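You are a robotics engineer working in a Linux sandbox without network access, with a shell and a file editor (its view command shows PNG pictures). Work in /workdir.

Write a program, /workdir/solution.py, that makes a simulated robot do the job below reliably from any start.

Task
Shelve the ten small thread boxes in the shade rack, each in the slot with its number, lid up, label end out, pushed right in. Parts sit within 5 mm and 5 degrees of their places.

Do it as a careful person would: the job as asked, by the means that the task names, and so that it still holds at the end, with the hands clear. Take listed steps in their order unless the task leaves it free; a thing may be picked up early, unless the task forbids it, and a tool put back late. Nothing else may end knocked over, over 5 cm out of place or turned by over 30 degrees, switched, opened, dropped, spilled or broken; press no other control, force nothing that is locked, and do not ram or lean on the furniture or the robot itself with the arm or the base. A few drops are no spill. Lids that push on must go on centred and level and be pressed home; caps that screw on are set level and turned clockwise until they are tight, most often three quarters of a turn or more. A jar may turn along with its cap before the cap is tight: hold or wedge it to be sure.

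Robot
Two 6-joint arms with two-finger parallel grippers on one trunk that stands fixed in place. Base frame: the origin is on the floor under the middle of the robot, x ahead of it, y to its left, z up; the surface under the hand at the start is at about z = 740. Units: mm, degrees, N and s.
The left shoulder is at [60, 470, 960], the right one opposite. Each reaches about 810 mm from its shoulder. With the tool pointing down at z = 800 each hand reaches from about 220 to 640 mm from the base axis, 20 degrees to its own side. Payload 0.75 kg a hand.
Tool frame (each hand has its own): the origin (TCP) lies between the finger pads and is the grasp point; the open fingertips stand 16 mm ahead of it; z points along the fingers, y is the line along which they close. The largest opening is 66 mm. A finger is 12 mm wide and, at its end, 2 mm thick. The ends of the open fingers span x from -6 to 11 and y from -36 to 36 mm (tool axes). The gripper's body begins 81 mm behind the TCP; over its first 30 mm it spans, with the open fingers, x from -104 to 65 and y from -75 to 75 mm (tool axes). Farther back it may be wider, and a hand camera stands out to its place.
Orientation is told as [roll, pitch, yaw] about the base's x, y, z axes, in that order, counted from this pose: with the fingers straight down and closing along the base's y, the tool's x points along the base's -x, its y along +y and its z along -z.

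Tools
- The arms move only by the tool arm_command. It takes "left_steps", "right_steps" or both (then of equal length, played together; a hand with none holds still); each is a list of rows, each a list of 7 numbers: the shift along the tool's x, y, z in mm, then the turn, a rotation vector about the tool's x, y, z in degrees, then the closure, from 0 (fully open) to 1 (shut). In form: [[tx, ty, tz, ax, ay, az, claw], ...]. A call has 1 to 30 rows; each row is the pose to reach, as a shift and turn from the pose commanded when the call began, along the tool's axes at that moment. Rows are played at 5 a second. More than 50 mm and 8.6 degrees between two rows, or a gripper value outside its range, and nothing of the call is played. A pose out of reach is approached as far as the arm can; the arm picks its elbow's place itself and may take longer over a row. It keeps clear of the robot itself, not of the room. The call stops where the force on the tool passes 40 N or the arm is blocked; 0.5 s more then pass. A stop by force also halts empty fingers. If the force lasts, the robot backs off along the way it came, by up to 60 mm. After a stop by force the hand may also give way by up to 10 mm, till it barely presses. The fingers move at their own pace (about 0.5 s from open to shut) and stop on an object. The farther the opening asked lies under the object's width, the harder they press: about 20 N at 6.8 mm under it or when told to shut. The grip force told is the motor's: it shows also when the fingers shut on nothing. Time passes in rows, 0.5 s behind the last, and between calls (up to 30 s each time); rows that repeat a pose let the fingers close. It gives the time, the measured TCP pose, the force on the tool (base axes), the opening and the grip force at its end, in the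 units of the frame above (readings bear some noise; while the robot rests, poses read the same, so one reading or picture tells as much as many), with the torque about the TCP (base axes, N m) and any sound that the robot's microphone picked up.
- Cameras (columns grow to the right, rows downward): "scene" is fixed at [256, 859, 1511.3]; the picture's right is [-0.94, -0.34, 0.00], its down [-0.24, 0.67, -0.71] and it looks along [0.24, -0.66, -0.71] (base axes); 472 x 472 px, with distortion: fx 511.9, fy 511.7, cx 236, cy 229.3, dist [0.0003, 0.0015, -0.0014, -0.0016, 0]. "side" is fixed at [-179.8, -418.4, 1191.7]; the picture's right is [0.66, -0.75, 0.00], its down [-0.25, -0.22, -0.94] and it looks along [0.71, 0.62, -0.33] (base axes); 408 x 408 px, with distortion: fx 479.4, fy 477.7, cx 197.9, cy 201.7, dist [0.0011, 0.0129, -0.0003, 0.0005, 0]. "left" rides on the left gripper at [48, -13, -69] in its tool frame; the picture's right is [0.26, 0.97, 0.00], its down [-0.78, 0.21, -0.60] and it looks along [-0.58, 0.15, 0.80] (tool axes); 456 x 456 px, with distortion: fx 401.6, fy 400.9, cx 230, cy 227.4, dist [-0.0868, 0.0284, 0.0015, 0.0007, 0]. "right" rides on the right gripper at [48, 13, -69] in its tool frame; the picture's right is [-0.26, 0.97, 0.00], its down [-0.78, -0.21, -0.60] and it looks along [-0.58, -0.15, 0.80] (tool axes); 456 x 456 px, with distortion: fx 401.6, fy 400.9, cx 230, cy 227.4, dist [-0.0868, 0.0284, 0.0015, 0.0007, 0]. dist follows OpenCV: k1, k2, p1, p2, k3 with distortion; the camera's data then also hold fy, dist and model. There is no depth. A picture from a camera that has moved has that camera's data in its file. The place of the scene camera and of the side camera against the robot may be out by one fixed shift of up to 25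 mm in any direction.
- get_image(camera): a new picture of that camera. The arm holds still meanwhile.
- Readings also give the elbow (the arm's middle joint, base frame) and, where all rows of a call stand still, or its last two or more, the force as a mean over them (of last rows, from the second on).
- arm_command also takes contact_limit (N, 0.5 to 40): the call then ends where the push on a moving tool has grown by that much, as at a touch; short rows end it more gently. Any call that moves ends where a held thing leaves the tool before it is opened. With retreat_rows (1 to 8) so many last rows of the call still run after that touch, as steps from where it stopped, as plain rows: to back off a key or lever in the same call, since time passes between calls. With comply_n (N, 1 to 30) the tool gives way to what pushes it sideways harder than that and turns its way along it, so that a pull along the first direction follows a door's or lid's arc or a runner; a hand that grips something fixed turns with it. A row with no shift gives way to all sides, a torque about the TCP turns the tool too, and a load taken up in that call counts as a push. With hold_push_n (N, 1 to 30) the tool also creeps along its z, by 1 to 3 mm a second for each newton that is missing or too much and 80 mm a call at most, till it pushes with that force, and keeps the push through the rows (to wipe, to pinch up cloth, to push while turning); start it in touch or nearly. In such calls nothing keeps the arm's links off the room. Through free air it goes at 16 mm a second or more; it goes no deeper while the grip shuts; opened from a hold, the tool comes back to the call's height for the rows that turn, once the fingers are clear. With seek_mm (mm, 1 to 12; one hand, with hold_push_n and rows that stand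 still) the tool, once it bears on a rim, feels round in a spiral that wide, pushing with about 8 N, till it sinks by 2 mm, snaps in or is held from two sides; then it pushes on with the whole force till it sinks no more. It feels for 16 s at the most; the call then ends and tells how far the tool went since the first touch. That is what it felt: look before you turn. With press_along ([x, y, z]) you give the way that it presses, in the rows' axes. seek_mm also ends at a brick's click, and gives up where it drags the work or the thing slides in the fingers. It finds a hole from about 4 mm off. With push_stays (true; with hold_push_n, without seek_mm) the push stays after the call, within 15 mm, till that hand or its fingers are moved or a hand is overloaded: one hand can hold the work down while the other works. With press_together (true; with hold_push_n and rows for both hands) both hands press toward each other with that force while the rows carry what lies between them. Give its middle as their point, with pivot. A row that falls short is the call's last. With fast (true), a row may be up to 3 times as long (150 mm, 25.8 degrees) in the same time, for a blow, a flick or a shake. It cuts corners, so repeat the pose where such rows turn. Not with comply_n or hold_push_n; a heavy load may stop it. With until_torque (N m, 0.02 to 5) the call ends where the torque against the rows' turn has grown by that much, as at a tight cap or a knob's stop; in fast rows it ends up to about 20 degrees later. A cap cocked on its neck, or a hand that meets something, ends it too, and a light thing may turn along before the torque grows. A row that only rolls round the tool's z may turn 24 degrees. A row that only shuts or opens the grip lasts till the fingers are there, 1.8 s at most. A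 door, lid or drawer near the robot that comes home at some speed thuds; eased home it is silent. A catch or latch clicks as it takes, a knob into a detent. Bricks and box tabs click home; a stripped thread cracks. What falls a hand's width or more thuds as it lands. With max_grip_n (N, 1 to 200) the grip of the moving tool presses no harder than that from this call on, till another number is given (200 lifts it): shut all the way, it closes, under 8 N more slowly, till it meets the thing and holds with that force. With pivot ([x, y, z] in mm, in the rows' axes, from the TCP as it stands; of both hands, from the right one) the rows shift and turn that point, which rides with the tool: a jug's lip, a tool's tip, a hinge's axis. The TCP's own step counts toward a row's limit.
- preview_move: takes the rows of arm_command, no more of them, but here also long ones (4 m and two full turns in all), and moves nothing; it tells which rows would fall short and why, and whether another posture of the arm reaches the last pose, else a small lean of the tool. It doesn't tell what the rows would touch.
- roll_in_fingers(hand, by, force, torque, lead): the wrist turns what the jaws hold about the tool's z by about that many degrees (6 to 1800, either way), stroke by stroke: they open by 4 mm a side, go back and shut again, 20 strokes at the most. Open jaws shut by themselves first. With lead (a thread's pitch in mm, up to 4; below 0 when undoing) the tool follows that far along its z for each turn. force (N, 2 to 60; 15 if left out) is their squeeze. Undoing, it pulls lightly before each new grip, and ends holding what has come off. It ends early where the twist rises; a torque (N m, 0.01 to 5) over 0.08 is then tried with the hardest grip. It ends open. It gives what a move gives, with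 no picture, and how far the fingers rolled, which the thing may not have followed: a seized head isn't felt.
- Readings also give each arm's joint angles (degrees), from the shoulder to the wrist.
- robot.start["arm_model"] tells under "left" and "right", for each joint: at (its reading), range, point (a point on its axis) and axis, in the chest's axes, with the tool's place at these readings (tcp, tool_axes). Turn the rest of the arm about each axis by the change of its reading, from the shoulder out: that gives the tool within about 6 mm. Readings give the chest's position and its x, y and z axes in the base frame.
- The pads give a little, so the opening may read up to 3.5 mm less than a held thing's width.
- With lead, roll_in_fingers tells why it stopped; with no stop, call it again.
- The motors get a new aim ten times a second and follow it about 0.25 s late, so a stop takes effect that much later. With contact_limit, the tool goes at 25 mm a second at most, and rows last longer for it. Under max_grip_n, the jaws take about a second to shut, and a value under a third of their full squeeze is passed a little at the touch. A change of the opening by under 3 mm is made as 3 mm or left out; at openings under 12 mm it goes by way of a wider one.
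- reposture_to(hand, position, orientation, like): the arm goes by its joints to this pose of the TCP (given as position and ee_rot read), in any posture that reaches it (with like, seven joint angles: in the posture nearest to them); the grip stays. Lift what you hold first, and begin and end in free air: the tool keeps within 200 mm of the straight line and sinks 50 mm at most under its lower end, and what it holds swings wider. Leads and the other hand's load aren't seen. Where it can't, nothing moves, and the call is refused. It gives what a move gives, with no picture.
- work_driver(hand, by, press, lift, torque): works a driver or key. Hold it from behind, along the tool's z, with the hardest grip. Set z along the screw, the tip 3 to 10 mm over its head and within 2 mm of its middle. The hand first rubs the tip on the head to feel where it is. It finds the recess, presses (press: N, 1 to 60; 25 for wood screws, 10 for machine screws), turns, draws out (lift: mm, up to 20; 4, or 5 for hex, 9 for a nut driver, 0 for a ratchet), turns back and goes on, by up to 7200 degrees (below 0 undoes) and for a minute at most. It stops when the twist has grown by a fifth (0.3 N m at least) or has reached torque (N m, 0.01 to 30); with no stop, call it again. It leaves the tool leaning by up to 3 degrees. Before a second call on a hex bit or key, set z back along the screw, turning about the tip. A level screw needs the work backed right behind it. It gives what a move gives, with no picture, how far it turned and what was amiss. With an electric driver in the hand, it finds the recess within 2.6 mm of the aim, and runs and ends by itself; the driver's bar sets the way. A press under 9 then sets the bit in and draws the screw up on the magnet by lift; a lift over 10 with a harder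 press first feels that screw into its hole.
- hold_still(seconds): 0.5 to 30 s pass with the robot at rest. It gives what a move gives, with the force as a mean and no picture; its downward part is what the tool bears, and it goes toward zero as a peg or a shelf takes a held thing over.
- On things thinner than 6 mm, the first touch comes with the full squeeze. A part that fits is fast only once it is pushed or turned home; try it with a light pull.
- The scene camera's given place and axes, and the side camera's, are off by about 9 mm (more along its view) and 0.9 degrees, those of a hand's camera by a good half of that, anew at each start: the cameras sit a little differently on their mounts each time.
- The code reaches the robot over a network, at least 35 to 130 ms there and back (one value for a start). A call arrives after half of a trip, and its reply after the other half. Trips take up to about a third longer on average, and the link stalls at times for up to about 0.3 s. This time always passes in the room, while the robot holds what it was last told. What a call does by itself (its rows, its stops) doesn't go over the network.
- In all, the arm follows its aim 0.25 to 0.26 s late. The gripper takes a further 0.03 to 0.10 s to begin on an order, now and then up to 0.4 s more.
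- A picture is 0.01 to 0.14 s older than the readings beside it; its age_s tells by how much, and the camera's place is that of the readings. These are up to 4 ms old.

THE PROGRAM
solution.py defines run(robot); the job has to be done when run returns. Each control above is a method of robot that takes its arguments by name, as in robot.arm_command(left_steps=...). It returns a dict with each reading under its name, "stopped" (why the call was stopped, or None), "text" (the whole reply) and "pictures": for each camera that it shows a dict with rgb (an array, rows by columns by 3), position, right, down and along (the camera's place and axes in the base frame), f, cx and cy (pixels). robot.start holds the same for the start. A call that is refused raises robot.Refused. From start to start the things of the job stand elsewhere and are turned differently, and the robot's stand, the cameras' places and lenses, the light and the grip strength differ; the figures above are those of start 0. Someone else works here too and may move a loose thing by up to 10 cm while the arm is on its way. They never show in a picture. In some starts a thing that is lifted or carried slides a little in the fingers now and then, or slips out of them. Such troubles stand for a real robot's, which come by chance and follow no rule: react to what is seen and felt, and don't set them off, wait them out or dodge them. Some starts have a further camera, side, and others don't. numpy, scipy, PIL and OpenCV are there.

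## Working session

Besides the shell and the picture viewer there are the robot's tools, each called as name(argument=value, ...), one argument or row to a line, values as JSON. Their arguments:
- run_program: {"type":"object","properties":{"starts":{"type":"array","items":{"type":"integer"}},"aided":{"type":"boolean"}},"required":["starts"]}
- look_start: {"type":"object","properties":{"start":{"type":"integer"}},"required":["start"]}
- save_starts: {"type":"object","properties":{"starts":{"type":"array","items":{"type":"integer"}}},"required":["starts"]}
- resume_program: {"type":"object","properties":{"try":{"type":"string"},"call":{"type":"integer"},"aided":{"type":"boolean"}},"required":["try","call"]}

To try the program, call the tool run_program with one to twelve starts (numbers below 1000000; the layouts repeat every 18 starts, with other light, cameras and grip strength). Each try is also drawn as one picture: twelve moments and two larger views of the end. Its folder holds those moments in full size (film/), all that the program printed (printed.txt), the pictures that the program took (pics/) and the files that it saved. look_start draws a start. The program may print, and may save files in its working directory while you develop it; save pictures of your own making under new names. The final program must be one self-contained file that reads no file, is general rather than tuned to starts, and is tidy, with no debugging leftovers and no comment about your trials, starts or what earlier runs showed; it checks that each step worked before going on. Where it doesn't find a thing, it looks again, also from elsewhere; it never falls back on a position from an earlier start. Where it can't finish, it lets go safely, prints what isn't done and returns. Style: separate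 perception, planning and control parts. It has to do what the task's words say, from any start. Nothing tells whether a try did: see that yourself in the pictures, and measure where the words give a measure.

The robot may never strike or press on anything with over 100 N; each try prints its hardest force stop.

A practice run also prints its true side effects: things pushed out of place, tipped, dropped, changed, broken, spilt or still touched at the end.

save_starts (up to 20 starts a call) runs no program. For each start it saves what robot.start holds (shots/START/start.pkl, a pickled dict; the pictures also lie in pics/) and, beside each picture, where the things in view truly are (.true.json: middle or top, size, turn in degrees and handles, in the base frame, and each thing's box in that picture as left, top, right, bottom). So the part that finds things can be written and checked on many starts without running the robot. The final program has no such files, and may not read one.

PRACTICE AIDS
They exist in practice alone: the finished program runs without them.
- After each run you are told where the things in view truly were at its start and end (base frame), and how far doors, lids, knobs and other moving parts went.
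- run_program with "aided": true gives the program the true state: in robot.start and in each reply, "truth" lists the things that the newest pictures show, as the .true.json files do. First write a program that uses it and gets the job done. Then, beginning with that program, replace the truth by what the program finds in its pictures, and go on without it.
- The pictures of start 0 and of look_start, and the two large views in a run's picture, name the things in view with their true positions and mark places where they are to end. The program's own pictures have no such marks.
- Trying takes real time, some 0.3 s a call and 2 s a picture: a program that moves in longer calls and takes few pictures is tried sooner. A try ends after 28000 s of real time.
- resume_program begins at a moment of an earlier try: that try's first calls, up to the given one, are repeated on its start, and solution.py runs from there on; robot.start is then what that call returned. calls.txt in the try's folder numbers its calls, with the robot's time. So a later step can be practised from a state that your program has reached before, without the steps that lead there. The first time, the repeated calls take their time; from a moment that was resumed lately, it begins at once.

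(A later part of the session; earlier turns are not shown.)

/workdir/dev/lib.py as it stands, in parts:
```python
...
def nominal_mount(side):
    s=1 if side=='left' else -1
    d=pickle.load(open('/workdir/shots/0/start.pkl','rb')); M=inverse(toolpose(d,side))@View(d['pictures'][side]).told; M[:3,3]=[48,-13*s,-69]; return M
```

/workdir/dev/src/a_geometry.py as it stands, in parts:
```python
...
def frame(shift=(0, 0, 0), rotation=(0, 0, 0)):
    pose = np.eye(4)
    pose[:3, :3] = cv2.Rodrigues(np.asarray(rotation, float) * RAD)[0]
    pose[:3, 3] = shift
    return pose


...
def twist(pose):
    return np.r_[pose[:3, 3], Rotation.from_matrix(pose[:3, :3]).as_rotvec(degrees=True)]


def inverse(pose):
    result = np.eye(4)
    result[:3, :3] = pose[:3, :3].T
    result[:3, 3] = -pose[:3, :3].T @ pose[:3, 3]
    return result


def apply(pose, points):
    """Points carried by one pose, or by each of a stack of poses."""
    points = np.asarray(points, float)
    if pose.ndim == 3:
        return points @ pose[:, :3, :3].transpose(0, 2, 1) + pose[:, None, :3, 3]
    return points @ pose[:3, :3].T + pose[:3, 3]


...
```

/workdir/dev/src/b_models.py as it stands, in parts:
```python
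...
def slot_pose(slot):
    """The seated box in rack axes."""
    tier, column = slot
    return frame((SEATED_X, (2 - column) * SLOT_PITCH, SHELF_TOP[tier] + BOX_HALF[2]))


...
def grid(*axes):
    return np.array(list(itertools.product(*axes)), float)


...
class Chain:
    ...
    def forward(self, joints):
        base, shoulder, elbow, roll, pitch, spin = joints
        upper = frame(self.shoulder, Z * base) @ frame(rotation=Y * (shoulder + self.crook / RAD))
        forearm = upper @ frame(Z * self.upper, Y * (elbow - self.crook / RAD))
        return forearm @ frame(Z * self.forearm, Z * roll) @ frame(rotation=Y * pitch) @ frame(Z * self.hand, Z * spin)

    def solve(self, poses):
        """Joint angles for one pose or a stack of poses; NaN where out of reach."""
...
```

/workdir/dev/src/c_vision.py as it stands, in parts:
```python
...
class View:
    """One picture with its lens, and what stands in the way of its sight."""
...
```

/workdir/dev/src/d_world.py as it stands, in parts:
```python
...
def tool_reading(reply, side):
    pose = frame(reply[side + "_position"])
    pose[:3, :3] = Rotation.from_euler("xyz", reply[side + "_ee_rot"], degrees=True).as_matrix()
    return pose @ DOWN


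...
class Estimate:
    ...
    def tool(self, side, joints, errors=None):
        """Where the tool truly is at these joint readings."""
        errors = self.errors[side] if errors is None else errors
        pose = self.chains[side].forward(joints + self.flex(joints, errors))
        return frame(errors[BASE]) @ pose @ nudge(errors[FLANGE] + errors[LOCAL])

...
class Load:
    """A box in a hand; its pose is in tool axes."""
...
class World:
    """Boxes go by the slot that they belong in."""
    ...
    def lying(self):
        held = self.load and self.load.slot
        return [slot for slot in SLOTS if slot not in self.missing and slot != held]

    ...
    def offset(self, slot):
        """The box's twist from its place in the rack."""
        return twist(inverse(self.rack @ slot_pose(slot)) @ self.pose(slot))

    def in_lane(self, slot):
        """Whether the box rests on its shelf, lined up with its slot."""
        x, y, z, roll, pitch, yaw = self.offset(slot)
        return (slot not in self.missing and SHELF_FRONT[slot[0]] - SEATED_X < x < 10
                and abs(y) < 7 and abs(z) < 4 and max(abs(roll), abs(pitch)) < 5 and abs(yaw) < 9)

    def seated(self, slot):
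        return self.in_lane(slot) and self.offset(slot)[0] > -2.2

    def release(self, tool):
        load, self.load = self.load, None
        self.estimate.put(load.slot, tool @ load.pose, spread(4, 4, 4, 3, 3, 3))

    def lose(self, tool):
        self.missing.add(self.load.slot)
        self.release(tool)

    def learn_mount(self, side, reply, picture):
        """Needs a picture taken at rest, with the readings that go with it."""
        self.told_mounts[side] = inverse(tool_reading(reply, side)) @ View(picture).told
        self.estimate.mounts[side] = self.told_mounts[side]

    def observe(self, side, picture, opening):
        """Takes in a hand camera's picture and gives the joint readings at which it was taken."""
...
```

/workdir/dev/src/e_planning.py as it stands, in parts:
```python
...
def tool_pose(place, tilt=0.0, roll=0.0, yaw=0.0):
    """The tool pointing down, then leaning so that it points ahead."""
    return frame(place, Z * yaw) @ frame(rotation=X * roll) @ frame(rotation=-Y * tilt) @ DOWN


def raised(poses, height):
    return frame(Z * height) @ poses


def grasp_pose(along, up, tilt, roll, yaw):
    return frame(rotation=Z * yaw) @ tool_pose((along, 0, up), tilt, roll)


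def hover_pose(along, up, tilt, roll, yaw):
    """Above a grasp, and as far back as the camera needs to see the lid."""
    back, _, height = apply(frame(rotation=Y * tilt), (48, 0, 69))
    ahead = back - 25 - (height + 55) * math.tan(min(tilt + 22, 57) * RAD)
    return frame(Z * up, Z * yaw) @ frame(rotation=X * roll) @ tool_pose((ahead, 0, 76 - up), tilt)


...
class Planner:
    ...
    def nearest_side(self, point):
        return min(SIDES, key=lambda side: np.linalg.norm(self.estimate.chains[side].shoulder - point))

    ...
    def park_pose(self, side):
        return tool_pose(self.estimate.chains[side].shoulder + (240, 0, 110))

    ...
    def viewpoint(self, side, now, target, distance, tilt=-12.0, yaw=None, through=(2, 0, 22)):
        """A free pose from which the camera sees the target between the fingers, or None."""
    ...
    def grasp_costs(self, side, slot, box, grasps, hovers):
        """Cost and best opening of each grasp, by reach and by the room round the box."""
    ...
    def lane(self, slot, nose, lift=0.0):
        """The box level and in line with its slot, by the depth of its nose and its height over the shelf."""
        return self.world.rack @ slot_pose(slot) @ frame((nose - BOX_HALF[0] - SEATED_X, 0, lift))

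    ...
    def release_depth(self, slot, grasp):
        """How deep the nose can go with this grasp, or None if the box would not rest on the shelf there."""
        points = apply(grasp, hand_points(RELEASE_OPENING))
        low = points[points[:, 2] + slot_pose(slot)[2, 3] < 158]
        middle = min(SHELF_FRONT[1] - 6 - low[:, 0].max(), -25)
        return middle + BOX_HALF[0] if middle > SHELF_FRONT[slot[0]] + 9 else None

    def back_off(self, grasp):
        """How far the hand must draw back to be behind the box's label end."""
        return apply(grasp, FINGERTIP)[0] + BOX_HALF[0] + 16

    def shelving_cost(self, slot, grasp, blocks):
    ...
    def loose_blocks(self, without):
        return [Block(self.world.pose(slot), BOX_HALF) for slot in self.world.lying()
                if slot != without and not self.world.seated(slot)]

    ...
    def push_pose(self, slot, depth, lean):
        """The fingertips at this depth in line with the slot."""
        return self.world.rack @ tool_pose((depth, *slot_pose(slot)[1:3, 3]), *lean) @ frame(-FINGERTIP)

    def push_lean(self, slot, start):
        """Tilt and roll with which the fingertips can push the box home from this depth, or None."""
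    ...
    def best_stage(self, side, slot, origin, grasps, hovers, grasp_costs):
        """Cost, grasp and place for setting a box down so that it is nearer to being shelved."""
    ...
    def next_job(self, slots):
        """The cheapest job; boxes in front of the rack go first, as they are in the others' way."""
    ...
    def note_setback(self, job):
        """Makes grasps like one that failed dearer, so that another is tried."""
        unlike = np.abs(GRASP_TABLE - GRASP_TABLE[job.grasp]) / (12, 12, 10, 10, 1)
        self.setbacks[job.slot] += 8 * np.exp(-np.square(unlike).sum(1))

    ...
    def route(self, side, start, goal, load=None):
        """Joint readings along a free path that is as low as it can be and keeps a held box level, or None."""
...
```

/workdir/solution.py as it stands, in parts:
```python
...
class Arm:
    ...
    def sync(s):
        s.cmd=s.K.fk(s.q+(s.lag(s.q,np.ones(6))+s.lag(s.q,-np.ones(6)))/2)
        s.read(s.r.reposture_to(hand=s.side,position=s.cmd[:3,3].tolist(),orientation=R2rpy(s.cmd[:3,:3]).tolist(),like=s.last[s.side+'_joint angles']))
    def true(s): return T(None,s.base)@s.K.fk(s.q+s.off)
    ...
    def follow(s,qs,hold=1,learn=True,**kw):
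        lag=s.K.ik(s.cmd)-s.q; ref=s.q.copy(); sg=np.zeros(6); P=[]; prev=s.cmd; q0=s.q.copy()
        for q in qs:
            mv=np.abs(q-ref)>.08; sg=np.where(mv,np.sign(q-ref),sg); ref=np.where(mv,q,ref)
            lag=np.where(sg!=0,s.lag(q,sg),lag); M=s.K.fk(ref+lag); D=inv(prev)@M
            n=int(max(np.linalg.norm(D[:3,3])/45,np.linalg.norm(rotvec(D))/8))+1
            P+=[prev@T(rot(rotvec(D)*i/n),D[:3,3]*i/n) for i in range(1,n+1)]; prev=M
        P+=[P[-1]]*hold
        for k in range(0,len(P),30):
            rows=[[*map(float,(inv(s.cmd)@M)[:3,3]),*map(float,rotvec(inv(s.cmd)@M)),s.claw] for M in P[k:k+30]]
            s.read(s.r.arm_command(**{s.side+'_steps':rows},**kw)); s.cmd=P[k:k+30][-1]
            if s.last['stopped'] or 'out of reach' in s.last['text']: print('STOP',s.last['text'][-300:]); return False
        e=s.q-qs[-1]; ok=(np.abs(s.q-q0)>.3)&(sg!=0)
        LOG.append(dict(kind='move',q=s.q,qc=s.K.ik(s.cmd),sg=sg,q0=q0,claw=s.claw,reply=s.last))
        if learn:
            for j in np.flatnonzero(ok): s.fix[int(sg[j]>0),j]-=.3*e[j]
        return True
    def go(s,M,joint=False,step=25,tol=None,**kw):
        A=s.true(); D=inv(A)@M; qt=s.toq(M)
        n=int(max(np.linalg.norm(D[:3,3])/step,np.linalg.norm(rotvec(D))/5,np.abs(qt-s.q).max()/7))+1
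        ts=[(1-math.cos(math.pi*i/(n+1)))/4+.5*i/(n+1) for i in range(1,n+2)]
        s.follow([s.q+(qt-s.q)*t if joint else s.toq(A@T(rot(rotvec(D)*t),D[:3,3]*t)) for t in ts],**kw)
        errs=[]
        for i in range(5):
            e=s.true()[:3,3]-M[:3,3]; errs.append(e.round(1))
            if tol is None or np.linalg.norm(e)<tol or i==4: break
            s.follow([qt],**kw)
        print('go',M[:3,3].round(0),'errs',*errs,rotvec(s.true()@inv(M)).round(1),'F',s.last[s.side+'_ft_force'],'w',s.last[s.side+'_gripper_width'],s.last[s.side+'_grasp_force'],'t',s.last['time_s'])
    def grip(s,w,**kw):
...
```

```bash
cd /workdir; cat > dev/src/f_control.py <<'E'
# ======================================================================================
# Control: moving one arm against its friction and working its fingers
# ======================================================================================

BRISK, CARRYING, GENTLE = 34.0, 22.0, 10.0
GRIP_FORCE = 16.0


class Interrupted(Exception):
    """A step did not go as planned."""


class Arm:
    """Poses given to an arm are true poses; paces are in mm a row."""

    def __init__(self, robot, side, world):
        self.robot, self.side, self.world = robot, side, world
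        self.chain = world.estimate.chains[side]
        self.claw = 0.0
        self.trim = np.zeros((2, 6))
        self.read(robot.start)
        self.resync()

    @property
    def pose(self):
        return self.world.estimate.tool(self.side, self.joints)

    @property
    def load(self):
        load = self.world.load
        return load if load and load.side == self.side else None

    def read(self, reply):
        self.reply = reply
        self.opening = reply[self.side + "_gripper_width"]
        joints = self.chain.solve(tool_reading(reply, self.side))
        signs = np.array([-1, 1, 1, -1, 1, -1]) if self.side == "left" else 1
        told = np.delete(reply[self.side + "_joint angles"], 2) * signs
        self.joints = joints if np.abs(joints - told).max() < 3 else told

    def drag(self, joints, sense):
        """How far the aim must lead each joint, for its weight and its friction, when it turns this way."""
        reach = np.linalg.norm((self.chain.forward(joints)[:3, 3] - self.chain.shoulder)[:2])
        weight = np.array([0, -0.0027 * reach, -0.35, 0, 0, 0])
        friction = np.array([0.17, 0.55 + 0.0012 * reach, 0.37, 0.2, 0.25, 0.2])
        return weight + sense * friction + np.abs(sense) * np.where(sense > 0, self.trim[1], self.trim[0])

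    def resync(self):
        """Sets the arm's aim anew, to a pose that leaves it where it is; rows count from that aim."""
        self.sense = np.zeros(6)
        self.aim = self.joints + self.drag(self.joints, self.sense)
        pose = self.chain.forward(self.aim)
        orientation = Rotation.from_matrix((pose @ DOWN)[:3, :3]).as_euler("xyz", degrees=True)
        try:
            self.read(self.robot.reposture_to(hand=self.side, position=pose[:3, 3].tolist(),
                                              orientation=orientation.tolist(),
                                              like=list(self.reply[self.side + "_joint angles"])))
        except self.robot.Refused:
            pass

    def play(self, aims, **options):
        for first in range(0, len(aims), 30):
            batch, origin = aims[first:first + 30], inverse(self.chain.forward(self.aim))
            rows = [[*twist(origin @ self.chain.forward(aim)).tolist(), self.claw] for aim in batch]
            self.read(self.robot.arm_command(**{self.side + "_steps": rows}, **options))
            self.aim = batch[-1]
            trouble = self.reply["stopped"] or ("out of reach" if "out of reach" in self.reply["text"] else None)
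            if trouble:
                self.resync()
            if self.load and self.claw == 1 and self.opening < 2 * BOX_HALF[1] - 6:
                self.world.lose(self.pose)
                trouble = "the box slipped out"
            if trouble:
                raise Interrupted(trouble)

    def time_path(self, path, pace):
        """Rows along a path of joint angles that start and end softly."""
        path = np.vstack([self.joints, path])
        places = np.array([self.chain.forward(joints)[:3, 3] for joints in path])
        steps = np.maximum(np.linalg.norm(np.diff(places, axis=0), axis=1), 5 * np.abs(np.diff(path, axis=0)).max(1))
        length = np.r_[0, np.cumsum(steps + 1e-6)]
        share = np.linspace(0, 1, int(1.3 * length[-1] / pace) + 3)[1:]
        stations = length[-1] * (0.3 * share + 0.35 * (1 - np.cos(math.pi * share)))
        return np.array([np.interp(stations, length, column) for column in path.T]).T

    def follow(self, path, pace, touching=False):
        """Moves along a path of joint readings, with each aim led by the joint's drag."""
        if not np.isfinite(path).all():
            raise Interrupted("out of reach")
        start, anchor, lead, aims = self.joints, self.joints, self.aim - self.joints, [self.aim]
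        surplus = np.clip(lead - self.drag(start, self.sense), -0.4, 0.4)
        sense, moved, steady = self.sense, np.zeros(6, bool), self.sense != 0
        for joints in self.time_path(path, pace):
            turning = np.abs(joints - anchor) > 0.06
            sense, anchor = np.where(turning, np.sign(joints - anchor), sense), np.where(turning, joints, anchor)
            moved, steady = moved | turning, steady & (sense == self.sense)
            carried = steady * np.exp(-np.abs(anchor - start) / 1.5)
            lead = np.where(moved, self.drag(anchor, sense) + carried * surplus, lead)
            aims += self.between(aims[-1], anchor + lead)
        if not moved.any():
            return
        self.sense = sense
        self.play(aims[1:] + aims[-1:])
        if not touching:
            index = np.flatnonzero((np.abs(self.joints - start) > 0.3) & moved & (carried < 0.5))
            self.trim[(sense[index] > 0).astype(int), index] -= 0.25 * np.clip(self.joints - anchor, -0.5, 0.5)[index]

    def between(self, first, last):
        """Aims from one to the next, no farther apart than rows may be."""
        step = twist(inverse(self.chain.forward(first)) @ self.chain.forward(last))
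        count = int(max(np.linalg.norm(step[:3]) / 45, np.linalg.norm(step[3:]) / 7.5)) + 1
        return list(np.linspace(first, last, count + 1)[1:])

    def miss(self, goal):
        """How far the fingertips, or the ends of a held box, are from where this pose would put them."""
        probes = apply(self.load.pose, np.outer((-1, 1), X * BOX_HALF)) if self.load else [FINGERTIP]
        return np.abs(apply(goal, probes) - apply(self.pose, probes)).max()

    def settle(self, goal, tolerance):
        for _ in range(3):
            if self.miss(goal) > 9:
                break
            if self.miss(goal) > tolerance:
                self.follow(self.world.estimate.joints(self.side, goal)[None], GENTLE)
        if self.miss(goal) > tolerance + 3:
            raise Interrupted("the hand is held up")

    def set_opening(self, opening):
        claw = float(1 - opening / FULL_OPENING)
        if claw != self.claw:
            self.claw = claw
            self.play([self.aim] * 3, max_grip_n=GRIP_FORCE)

    def look(self):
        picture = self.robot.get_image(camera=self.side)["pictures"][self.side]
        if self.side not in self.world.told_mounts:
            self.world.learn_mount(self.side, self.reply, picture)
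        self.joints = self.world.observe(self.side, picture, self.opening)


E
cat > dev/src/g_task.py <<'E'
# ======================================================================================
# The task
# ======================================================================================

MOST_STEPS = 90
SURVEY_SPOTS = [(-200, 110), (-200, 320), (-40, 280), (-200, -100), (-200, -310), (-40, -280)]


class Shelving:
    def __init__(self, robot):
        self.robot = robot
        self.world = World(robot.start)
        self.planner = Planner(self.world)
        self.arms = {side: Arm(robot, side, self.world) for side in SIDES}
        self.searches = dict.fromkeys(SLOTS, 0)

    # ---- Moving

    def line(self, arm, poses, pace, tolerance=None, touching=False):
        arm.follow(self.planner.line(arm.side, [arm.pose, *poses]), pace, touching)
        if tolerance:
            arm.settle(poses[-1], tolerance)

    def travel(self, arm, goal):
        path = self.planner.route(arm.side, arm.pose, goal, arm.load and arm.load.pose)
        if path is None:
            raise Interrupted("no free path")
        arm.follow(path, CARRYING if arm.load else BRISK)

    def park(self, arm):
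        if gap(arm.pose, self.planner.park_pose(arm.side)) > 30:
            self.travel(arm, self.planner.park_pose(arm.side))

    def use(self, side):
        """This arm, with the other out of its way."""
        for other in SIDES:
            if other != side:
                self.park(self.arms[other])
        return self.arms[side]

    # ---- Looking

    def look_at(self, target, distance, side=None, **manner):
        side = side or self.planner.nearest_side(target)
        pose = self.planner.viewpoint(side, self.arms[side].pose, target, distance, **manner)
        if pose is not None:
            arm = self.use(side)
            self.travel(arm, pose)
            arm.set_opening(FULL_OPENING)
            arm.look()

    def find_rack(self):
        """Looks from where the hands are, then from other places, till the rack and its swatches are known."""
        world = self.world
        for arm in self.arms.values():
            arm.read(self.robot.hold_still(seconds=0.5))
            arm.look()
        scouting = itertools.cycle(grid((280, 360), (200, -200, 50, 400, -400)))
        for attempt in range(14):
            if world.rack_sure and all(world.swatches.values()):
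                return True
            if world.rack is None or attempt % 3 == 2 and not world.rack_sure:
                x, y = next(scouting)
                arm = self.use("left" if y > 0 else "right")
                self.travel(arm, tool_pose((x, y, 1100)))
                arm.look()
            else:
                self.look_at(apply(world.rack, (-50, 0, 70)), 400 - 20 * (attempt % 3), self.planner.shelver,
                             tilt=-4.0, yaw=(-10, 5, -25)[attempt % 3], through=(-16, 0, 16))
        return False

    def survey(self):
        """Close views of the rack, which show the arm's errors, and then views of the whole board."""
        rack, side = self.world.rack, self.planner.shelver
        for y, tilt, yaw, distance in ((-90, 0, -25, 200), (-60, 24, 0, 170), (0, -10, 30, 220), (90, 8, 0, 170)):
            self.look_at(apply(rack, (-50, y, 75)), distance, side, tilt=tilt, yaw=yaw, through=(-10, 0, 16))
        for spot in SURVEY_SPOTS:
            self.look_at(apply(rack, (*spot, 42)), 330, yaw=0)

    def search(self, slot):
        """One more look for a missing box: first round its last place, then all over the board."""
        spots = [apply(self.world.rack, (*spot, 42)) for spot in SURVEY_SPOTS]
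        if slot in self.world.estimate.poses:
            last = np.r_[self.world.pose(slot)[:2, 3], BOARD_Z + 42]
            around = [last + shift for shift in (-60 * X, 90 * Y, -90 * Y, 60 * X)]
            spots = [last] + around + sorted(spots, key=lambda spot: np.linalg.norm(spot - last))
        spots += list(apply(self.world.rack, grid((-130, -270), (-400, -210, 0, 210, 400), (42,))))
        count = self.searches[slot]
        self.searches[slot] = count + 1 if count + 1 < len(spots) else None
        self.look_at(spots[count], 340, yaw=(0, 30, -30)[count % 3])
        if slot not in self.world.missing:
            self.searches[slot] = 0

    # ---- Handling a box

    def pick(self, arm, job):
        world, slot, planned = self.world, job.slot, self.world.pose(job.slot)
        grasp, hover = GRASPS[job.grasp], HOVERS[job.grasp]
        self.travel(arm, planned @ hover)
        arm.set_opening(FULL_OPENING)
        arm.look()
        box = world.pose(slot)
        if slot not in world.in_sight:
            world.missing.add(slot)
        if world.missing - self.given_up() or np.abs(twist(inverse(planned) @ box)).max() > 12:
            raise Interrupted("the boxes are not where they were")
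        cost, opening = self.planner.grasp_costs(arm.side, slot, box, grasp[None], hover[None])
        if cost[0] > job.cost + 15:
            raise Interrupted("no room for the fingers")
        arm.set_opening(opening[0])
        above = box @ frame(np.cross(grasp[:3, 1], X) * np.sign(-grasp[1, 1]) * 38) @ grasp
        try:
            self.line(arm, [above], CARRYING, 1.5)
            self.line(arm, [box @ grasp], GENTLE, 2.5, touching=True)
            arm.set_opening(0)
            if not -5 < arm.opening - 2 * BOX_HALF[1] < 3:
                raise Interrupted("the fingers did not close on the box")
        except Interrupted:
            arm.set_opening(opening[0])
            self.line(arm, [above, box @ hover], CARRYING)
            arm.look()
            raise
        world.load = Load(arm.side, slot, inverse(HOLDS[job.grasp]))
        self.line(arm, [raised(arm.pose, CARRY_LIFT)], GENTLE * 1.5)
        self.check_load(arm)

    def check_load(self, arm):
        arm.look()
        if not arm.load.measured:
            raise Interrupted("the held box is not seen")

    def set_down(self, arm, stage, hover):
        """Stands the held box on the board and looks at it from above."""
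        load = arm.load
        self.travel(arm, raised(stage, CARRY_LIFT) @ inverse(load.pose))
        arm.look()
        self.line(arm, [raised(stage, 10) @ inverse(load.pose)], GENTLE * 1.5, 2.0)
        self.line(arm, [raised(stage, -1.5) @ inverse(load.pose)], GENTLE / 2, touching=True)
        arm.set_opening(FULL_OPENING)
        self.world.release(arm.pose)
        self.line(arm, [raised(arm.pose, 40), stage @ hover], CARRYING)
        arm.look()

    def put_load_aside(self):
        load = self.world.load
        arm, grasp = self.arms[load.side], inverse(load.pose)
        hover = raised(grasp, 68)
        stage = self.planner.best_stage(arm.side, load.slot, arm.pose @ load.pose, grasp[None], hover[None], 0)[2]
        if stage is None:
            raise Interrupted("no place to put the box")
        self.set_down(arm, stage, hover)

    def steer(self, arm, box, tolerance):
        """Brings the held box to a pose, looks, and corrects; gives how far the box shifted in the fingers."""
        before = arm.load.pose
        self.line(arm, [box @ inverse(before)], GENTLE, tolerance)
        self.check_load(arm)
        shift = np.abs(apply(arm.load.pose, BOX_POINTS) - apply(before, BOX_POINTS)).max()
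        if shift < 3:
            arm.settle(box @ inverse(arm.load.pose), tolerance)
        return shift

    def insert(self, arm, slot):
        """Carries the held box into its slot, stage by stage, till it can rest on the shelf."""
        planner, load = self.planner, arm.load
        self.travel(arm, planner.entry(slot) @ inverse(load.pose))
        for _ in range(4):
            self.check_load(arm)
            grasp = inverse(load.pose)
            if np.isinf(planner.shelving_cost(slot, grasp, planner.loose_blocks(slot))):
                raise Interrupted("the box cannot be shelved as it is held")
            stations = ([(-61, 3.2), (-41, 2.8), (-22, 2.5)], [(-43, 4.0), (-22, 3.5)])[slot[0]]
            try:
                if all(self.steer(arm, planner.lane(slot, *station), 1.3) < 3 for station in stations):
                    return self.let_in(arm, slot, planner.release_depth(slot, grasp))
            except Interrupted:
                if not arm.load:
                    raise
            self.draw_out(arm, slot)
        raise Interrupted("the box does not go in")

    def draw_out(self, arm, slot):
        entry = self.planner.entry(slot)
        depth = (inverse(entry) @ arm.pose @ arm.load.pose)[0, 3]
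        back = frame(-self.world.rack[:3, 0] * max(depth, 0)) @ arm.pose
        self.line(arm, [back, entry @ inverse(arm.load.pose)], GENTLE, touching=True)

    def let_in(self, arm, slot, nose):
        grasp = inverse(arm.load.pose)
        self.line(arm, [self.planner.lane(slot, nose, 1.5) @ grasp], GENTLE, 2.5, touching=True)
        self.line(arm, [self.planner.lane(slot, nose, -0.5) @ grasp], GENTLE, touching=True)
        arm.set_opening(RELEASE_OPENING)
        self.world.release(arm.pose)
        self.line(arm, [self.planner.lane(slot, nose - self.planner.back_off(grasp), 3) @ grasp], GENTLE * 1.5)
        arm.look()

    def push(self, slot):
        """Pushes a box that rests in its lane home with both fingertips, draws back and looks."""
        planner, arm = self.planner, self.use(self.planner.shelver)
        home = SEATED_X - BOX_HALF[0]
        start = home + self.world.offset(slot)[0] - 14
        lean = planner.push_lean(slot, start)
        if lean is None:
            raise Interrupted("no way to push the box")
        ready = planner.push_pose(slot, start, lean)
        if gap(arm.pose, ready) > 25:
            self.travel(arm, raised(planner.push_pose(slot, start - 30, lean), 20))
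        arm.set_opening(PUSH_OPENING)
        self.line(arm, [ready], GENTLE * 1.5, 2.0)
        try:
            self.line(arm, [planner.push_pose(slot, home + 1.0, lean)], GENTLE, touching=True)
        finally:
            back = planner.push_pose(slot, min(start, home - 50), lean)
            self.line(arm, [back, raised(back, 22)], CARRYING)
        arm.set_opening(FULL_OPENING)
        arm.look()

    def do(self, job):
        arm = self.use(job.side)
        try:
            self.pick(arm, job)
            if job.stage is None:
                self.insert(arm, job.slot)
            else:
                self.set_down(arm, job.stage, HOLD_HOVERS[job.grasp])
        except Interrupted:
            self.planner.note_setback(job)
            raise

    # ---- The whole job

    def given_up(self):
        return {slot for slot in self.world.missing if self.searches[slot] is None}

    def left_to_do(self):
        return [slot for slot in SLOTS if slot in self.world.missing or not self.world.seated(slot)]

    def step(self):
        """Does the next thing; gives False when there is nothing more that can be done."""
        world = self.world
        sought = sorted(world.missing - self.given_up())
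        loose = [slot for slot in world.lying() if not world.seated(slot)]
        lined_up = [slot for slot in loose if world.in_lane(slot)]
        if world.load:
            self.put_load_aside()
        elif sought:
            self.search(sought[0])
        elif lined_up:
            self.push(lined_up[0])
        elif loose:
            job = self.planner.next_job(loose)
            if job is None:
                return False
            self.do(job)
        else:
            for y in (-70, 70):
                self.look_at(apply(world.rack, (-49, y, 85)), 240, self.planner.shelver, tilt=24.0, yaw=0)
            return not all(world.seated(slot) for slot in world.lying())
        return True

    def work(self):
        if not self.find_rack():
            print("The rack was not found.")
            return
        self.survey()
        for _ in range(MOST_STEPS):
            try:
                if not self.step():
                    return
            except Interrupted as trouble:
                print(f"Trying again: {trouble}.")

    def finish(self):
        for arm in self.arms.values():
            self.park(arm)
        for tier, column in self.left_to_do():
            print(f"Not done: {('lower', 'upper')[tier]} shelf, slot {column + 1} from the left.")


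def run(robot):
    shelving = Shelving(robot)
    shelving.work()
    shelving.finish()
E
cat > dev/debug.py <<'E'


# ---- development recorder
import copy, pickle, time, traceback, os
np.set_printoptions(suppress=True,linewidth=220,precision=1)
_S=dict(n=0,calls=0,t=0,truth=None); _MOV=[]
def _p(*a): print('[%d %.0f]'%(_S['calls'],_S['t']),*a)
class _Rob:
    def __init__(s,r): s._r=r; s.start=r.start; s.Refused=r.Refused
    def __getattr__(s,k):
        f=getattr(s._r,k)
        def g(**kw):
            try: r=f(**kw)
            except s.Refused as e: _p('REFUSED',k,e); raise
            _S['calls']+=1; _S['t']=r.get('time_s',_S['t'])
            if 'truth' in r: _S['truth']=r['truth']
            if r.get('stopped'): _p('STOPPED',k,r['stopped'])
            if k!='get_image':
                x=[l for l in r['text'].split('\n') if not l.startswith(('left_','right_','time_s','chest','truth')) and l.strip()]
                x=[l for l in x if not l.startswith(('Played','played'))]
                if x and x!=_S.get('x'): _p('TEXT',str(x)[:300])
                _S['x']=x
            return r
        return g
def _nm(k): return 'rack' if k==RACK else '%d%d'%k
_obs=World.observe
def _observe(self,side,picture,opening):
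    snap=pickle.dumps(self); t=time.process_time(); miss=set(self.missing); old={k:v.copy() for k,v in self.estimate.poses.items()}
    q=self.estimate.chains[side].solve(View(picture).told@inverse(self.told_mounts[side])); t0=self.estimate.tool(side,q)
    r=_obs(self,side,picture,opening); n=_S['n']; _S['n']+=1
    os.makedirs('looks',exist_ok=True)
    pic={k:v for k,v in picture.items() if k!='rgb'}; pic['png']=cv2.imencode('.png',np.asarray(picture['rgb']))[1]
    pickle.dump((snap,side,pic,opening,_S['truth']),open('looks/%03d.pkl'%n,'wb'))
    o=['%s:%.2f/%d'%(_nm(k),f.share(),f.expected.sum()) for k,f in self.in_sight.items()]
    mv=['%s%s'%(_nm(k),twist(inverse(old[k])@p)) for k,p in self.estimate.poses.items() if k in old and np.abs(twist(inverse(old[k])@p)).max()>3 and k in self.in_sight and not (self.load and self.load.slot==k)]
    _p('look',n,side[0],*o,'dtool',self.estimate.tool(side,r)[:3,3]-t0[:3,3],('held %s %s'%(twist(inverse(self.load.pose)@DOWN),self.load.measured) if self.load else ''),('MOVED '+' '.join(mv) if mv else ''),('MISSING %s'%(self.missing-miss) if self.missing-miss else ''))
    if self.load and self.rack is not None:
        B=inverse(self.rack@slot_pose(self.load.slot))@self.estimate.tool(side,r)@self.load.pose
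        if abs(B[1,3])<15 and B[0,3]>-190: _p('    nose',apply(B,(60+SEATED_X,0,0)),'rpy',twist(B)[3:])
    _S['truth']=None
    return r
World.observe=_observe
_fol=Arm.follow
def _follow(self,path,pace,touching=False):
    q0=self.joints.copy(); s0=self.sense.copy(); _fol(self,path,pace,touching)
    e=self.pose[:3,3]-self.world.estimate.tool(self.side,path[-1])[:3,3]
    _MOV.append((self.side,q0,path[-1],self.joints.copy(),self.aim.copy(),s0,self.sense.copy(),pace,touching,self.load is not None))
    if os.environ.get('V') or VERBOSE: _p('  mv',self.side[0],pace,self.pose[:3,3].round(),'err',e,'w',self.opening)
Arm.follow=_follow
def _wrap(name,desc):
    f=getattr(Shelving,name)
    def g(self,*a,**k):
        _p(name.upper(),desc(self,*a)); r=f(self,*a,**k)
        if name=='push': _p('  offset',self.world.offset(a[0]))
        return r
    setattr(Shelving,name,g)
_wrap('do',lambda s,j:(j.side,j.slot,'%.0f'%j.cost,GRASP_TABLE[j.grasp],twist(s.world.pose(j.slot)),None if j.stage is None else twist(j.stage)[[0,1,5]]))
_wrap('push',lambda s,k:(k,s.world.offset(k)))
_wrap('search',lambda s,k:k)
_wrap('put_load_aside',lambda s:'')
_wrap('draw_out',lambda s,a,k:'')
_wrap('finish',lambda s:(twist(s.world.rack),[s.world.offset(k)[0].round(1).item() for k in s.world.lying()],s.world.estimate.errors,s.world.finger_share))
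_run=run
VERBOSE=True
def run(robot):
    try: _run(_Rob(robot))
    except Exception: traceback.print_exc(); print(traceback.format_exc())
    pickle.dump(_MOV,open('moves.pkl','wb'))
E
cat > dev/build.sh <<'E'
#!/bin/bash
cd /workdir; cat dev/src/*.py > solution.py
[ "$1" = final ] || cat dev/debug.py >> solution.py
python -c "import ast;ast.parse(open('solution.py').read())" && wc -l solution.py
E
chmod +x dev/build.sh; dev/build.sh; df -h /workdir | tail -1; python - <<'E'
import sys; sys.path.insert(0,'/workdir/dev')
from lib import *
for row in ((0,8,10,0,0),(0,8,10,12,0),(0,8,10,12,180)):
    g=grasp_pose(*row); print(np.cross(g[:3,1],X)*np.sign(-g[1,1]), g[:3,2], hover_pose(*row)[:3,3])
E
```

```text
1760 solution.py
/dev/vda        252G  1.6G   80G   2% /
[-0. -0.  1.] [ 0.17  0.   -0.98] [-37.37   0.    76.  ]
[-0.   -0.21  0.98] [ 0.17  0.2  -0.96] [-37.37 -14.14  74.51]
[-0.    0.21  0.98] [-0.17 -0.2  -0.96] [37.37 14.14 74.51]
```

```bash
cd /workdir; ls; ls dev dev/src; wc -l dev/src/*.py; cat dev/build.sh; cat dev/debug.py
```

```text
dev
pics
runs
shots
solution.py
start0
v
dev:
__pycache__
ba0.py
base.py
build.sh
debug.py
exp3.py
fing.py
grip_shape.py
kin0.py
layouts.py
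lib.py
mont.py
src
t1.py
t10.py
t2.py
t3.py
t4.py
t5.py
t6.py
t7.py
t8.py
t9.py
vis0.py
zoom.py

dev/src:
a_geometry.py
b_models.py
c_vision.py
d_world.py
e_planning.py
f_control.py
g_task.py
  105 dev/src/a_geometry.py
  203 dev/src/b_models.py
  347 dev/src/c_vision.py
  295 dev/src/d_world.py
  319 dev/src/e_planning.py
  140 dev/src/f_control.py
  283 dev/src/g_task.py
 1692 total
#!/bin/bash
cd /workdir; cat dev/src/*.py > solution.py
[ "$1" = final ] || cat dev/debug.py >> solution.py
python -c "import ast;ast.parse(open('solution.py').read())" && wc -l solution.py


# ---- development recorder
import copy, pickle, time, traceback, os
np.set_printoptions(suppress=True,linewidth=220,precision=1)
_S=dict(n=0,calls=0,t=0,truth=None); _MOV=[]
def _p(*a): print('[%d %.0f]'%(_S['calls'],_S['t']),*a)
class _Rob:
    def __init__(s,r): s._r=r; s.start=r.start; s.Refused=r.Refused
    def __getattr__(s,k):
        f=getattr(s._r,k)
        def g(**kw):
            try: r=f(**kw)
            except s.Refused as e: _p('REFUSED',k,e); raise
            _S['calls']+=1; _S['t']=r.get('time_s',_S['t'])
            if 'truth' in r: _S['truth']=r['truth']
            if r.get('stopped'): _p('STOPPED',k,r['stopped'])
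            if k!='get_image':
                x=[l for l in r['text'].split('\n') if not l.startswith(('left_','right_','time_s','chest','truth')) and l.strip()]
                x=[l for l in x if not l.startswith(('Played','played'))]
                if x and x!=_S.get('x'): _p('TEXT',str(x)[:300])
                _S['x']=x
            return r
        return g
def _nm(k): return 'rack' if k==RACK else '%d%d'%k
_obs=World.observe
def _observe(self,side,picture,opening):
    snap=pickle.dumps(self); t=time.process_time(); miss=set(self.missing); old={k:v.copy() for k,v in self.estimate.poses.items()}
    q=self.estimate.chains[side].solve(View(picture).told@inverse(self.told_mounts[side])); t0=self.estimate.tool(side,q)
    r=_obs(self,side,picture,opening); n=_S['n']; _S['n']+=1
    os.makedirs('looks',exist_ok=True)
    pic={k:v for k,v in picture.items() if k!='rgb'}; pic['png']=cv2.imencode('.png',np.asarray(picture['rgb']))[1]
    pickle.dump((snap,side,pic,opening,_S['truth']),open('looks/%03d.pkl'%n,'wb'))
    o=['%s:%.2f/%d'%(_nm(k),f.share(),f.expected.sum()) for k,f in self.in_sight.items()]
    mv=['%s%s'%(_nm(k),twist(inverse(old[k])@p)) for k,p in self.estimate.poses.items() if k in old and np.abs(twist(inverse(old[k])@p)).max()>3 and k in self.in_sight and not (self.load and self.load.slot==k)]
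    _p('look',n,side[0],*o,'dtool',self.estimate.tool(side,r)[:3,3]-t0[:3,3],('held %s %s'%(twist(inverse(self.load.pose)@DOWN),self.load.measured) if self.load else ''),('MOVED '+' '.join(mv) if mv else ''),('MISSING %s'%(self.missing-miss) if self.missing-miss else ''))
    if self.load and self.rack is not None:
        B=inverse(self.rack@slot_pose(self.load.slot))@self.estimate.tool(side,r)@self.load.pose
        if abs(B[1,3])<15 and B[0,3]>-190: _p('    nose',apply(B,(60+SEATED_X,0,0)),'rpy',twist(B)[3:])
    _S['truth']=None
    return r
World.observe=_observe
_fol=Arm.follow
def _follow(self,path,pace,touching=False):
    q0=self.joints.copy(); s0=self.sense.copy(); _fol(self,path,pace,touching)
    e=self.pose[:3,3]-self.world.estimate.tool(self.side,path[-1])[:3,3]
    _MOV.append((self.side,q0,path[-1],self.joints.copy(),self.aim.copy(),s0,self.sense.copy(),pace,touching,self.load is not None))
    if os.environ.get('V') or VERBOSE: _p('  mv',self.side[0],pace,self.pose[:3,3].round(),'err',e,'w',self.opening)
Arm.follow=_follow
def _wrap(name,desc):
    f=getattr(Shelving,name)
    def g(self,*a,**k):
        _p(name.upper(),desc(self,*a)); r=f(self,*a,**k)
        if name=='push': _p('  offset',self.world.offset(a[0]))
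        return r
    setattr(Shelving,name,g)
_wrap('do',lambda s,j:(j.side,j.slot,'%.0f'%j.cost,GRASP_TABLE[j.grasp],twist(s.world.pose(j.slot)),None if j.stage is None else twist(j.stage)[[0,1,5]]))
_wrap('push',lambda s,k:(k,s.world.offset(k)))
_wrap('search',lambda s,k:k)
_wrap('put_load_aside',lambda s:'')
_wrap('draw_out',lambda s,a,k:'')
_wrap('finish',lambda s:(twist(s.world.rack),[s.world.offset(k)[0].round(1).item() for k in s.world.lying()],s.world.estimate.errors,s.world.finger_share))
_run=run
VERBOSE=True
def run(robot):
    try: _run(_Rob(robot))
    except Exception: traceback.print_exc(); print(traceback.format_exc())
    pickle.dump(_MOV,open('moves.pkl','wb'))
```

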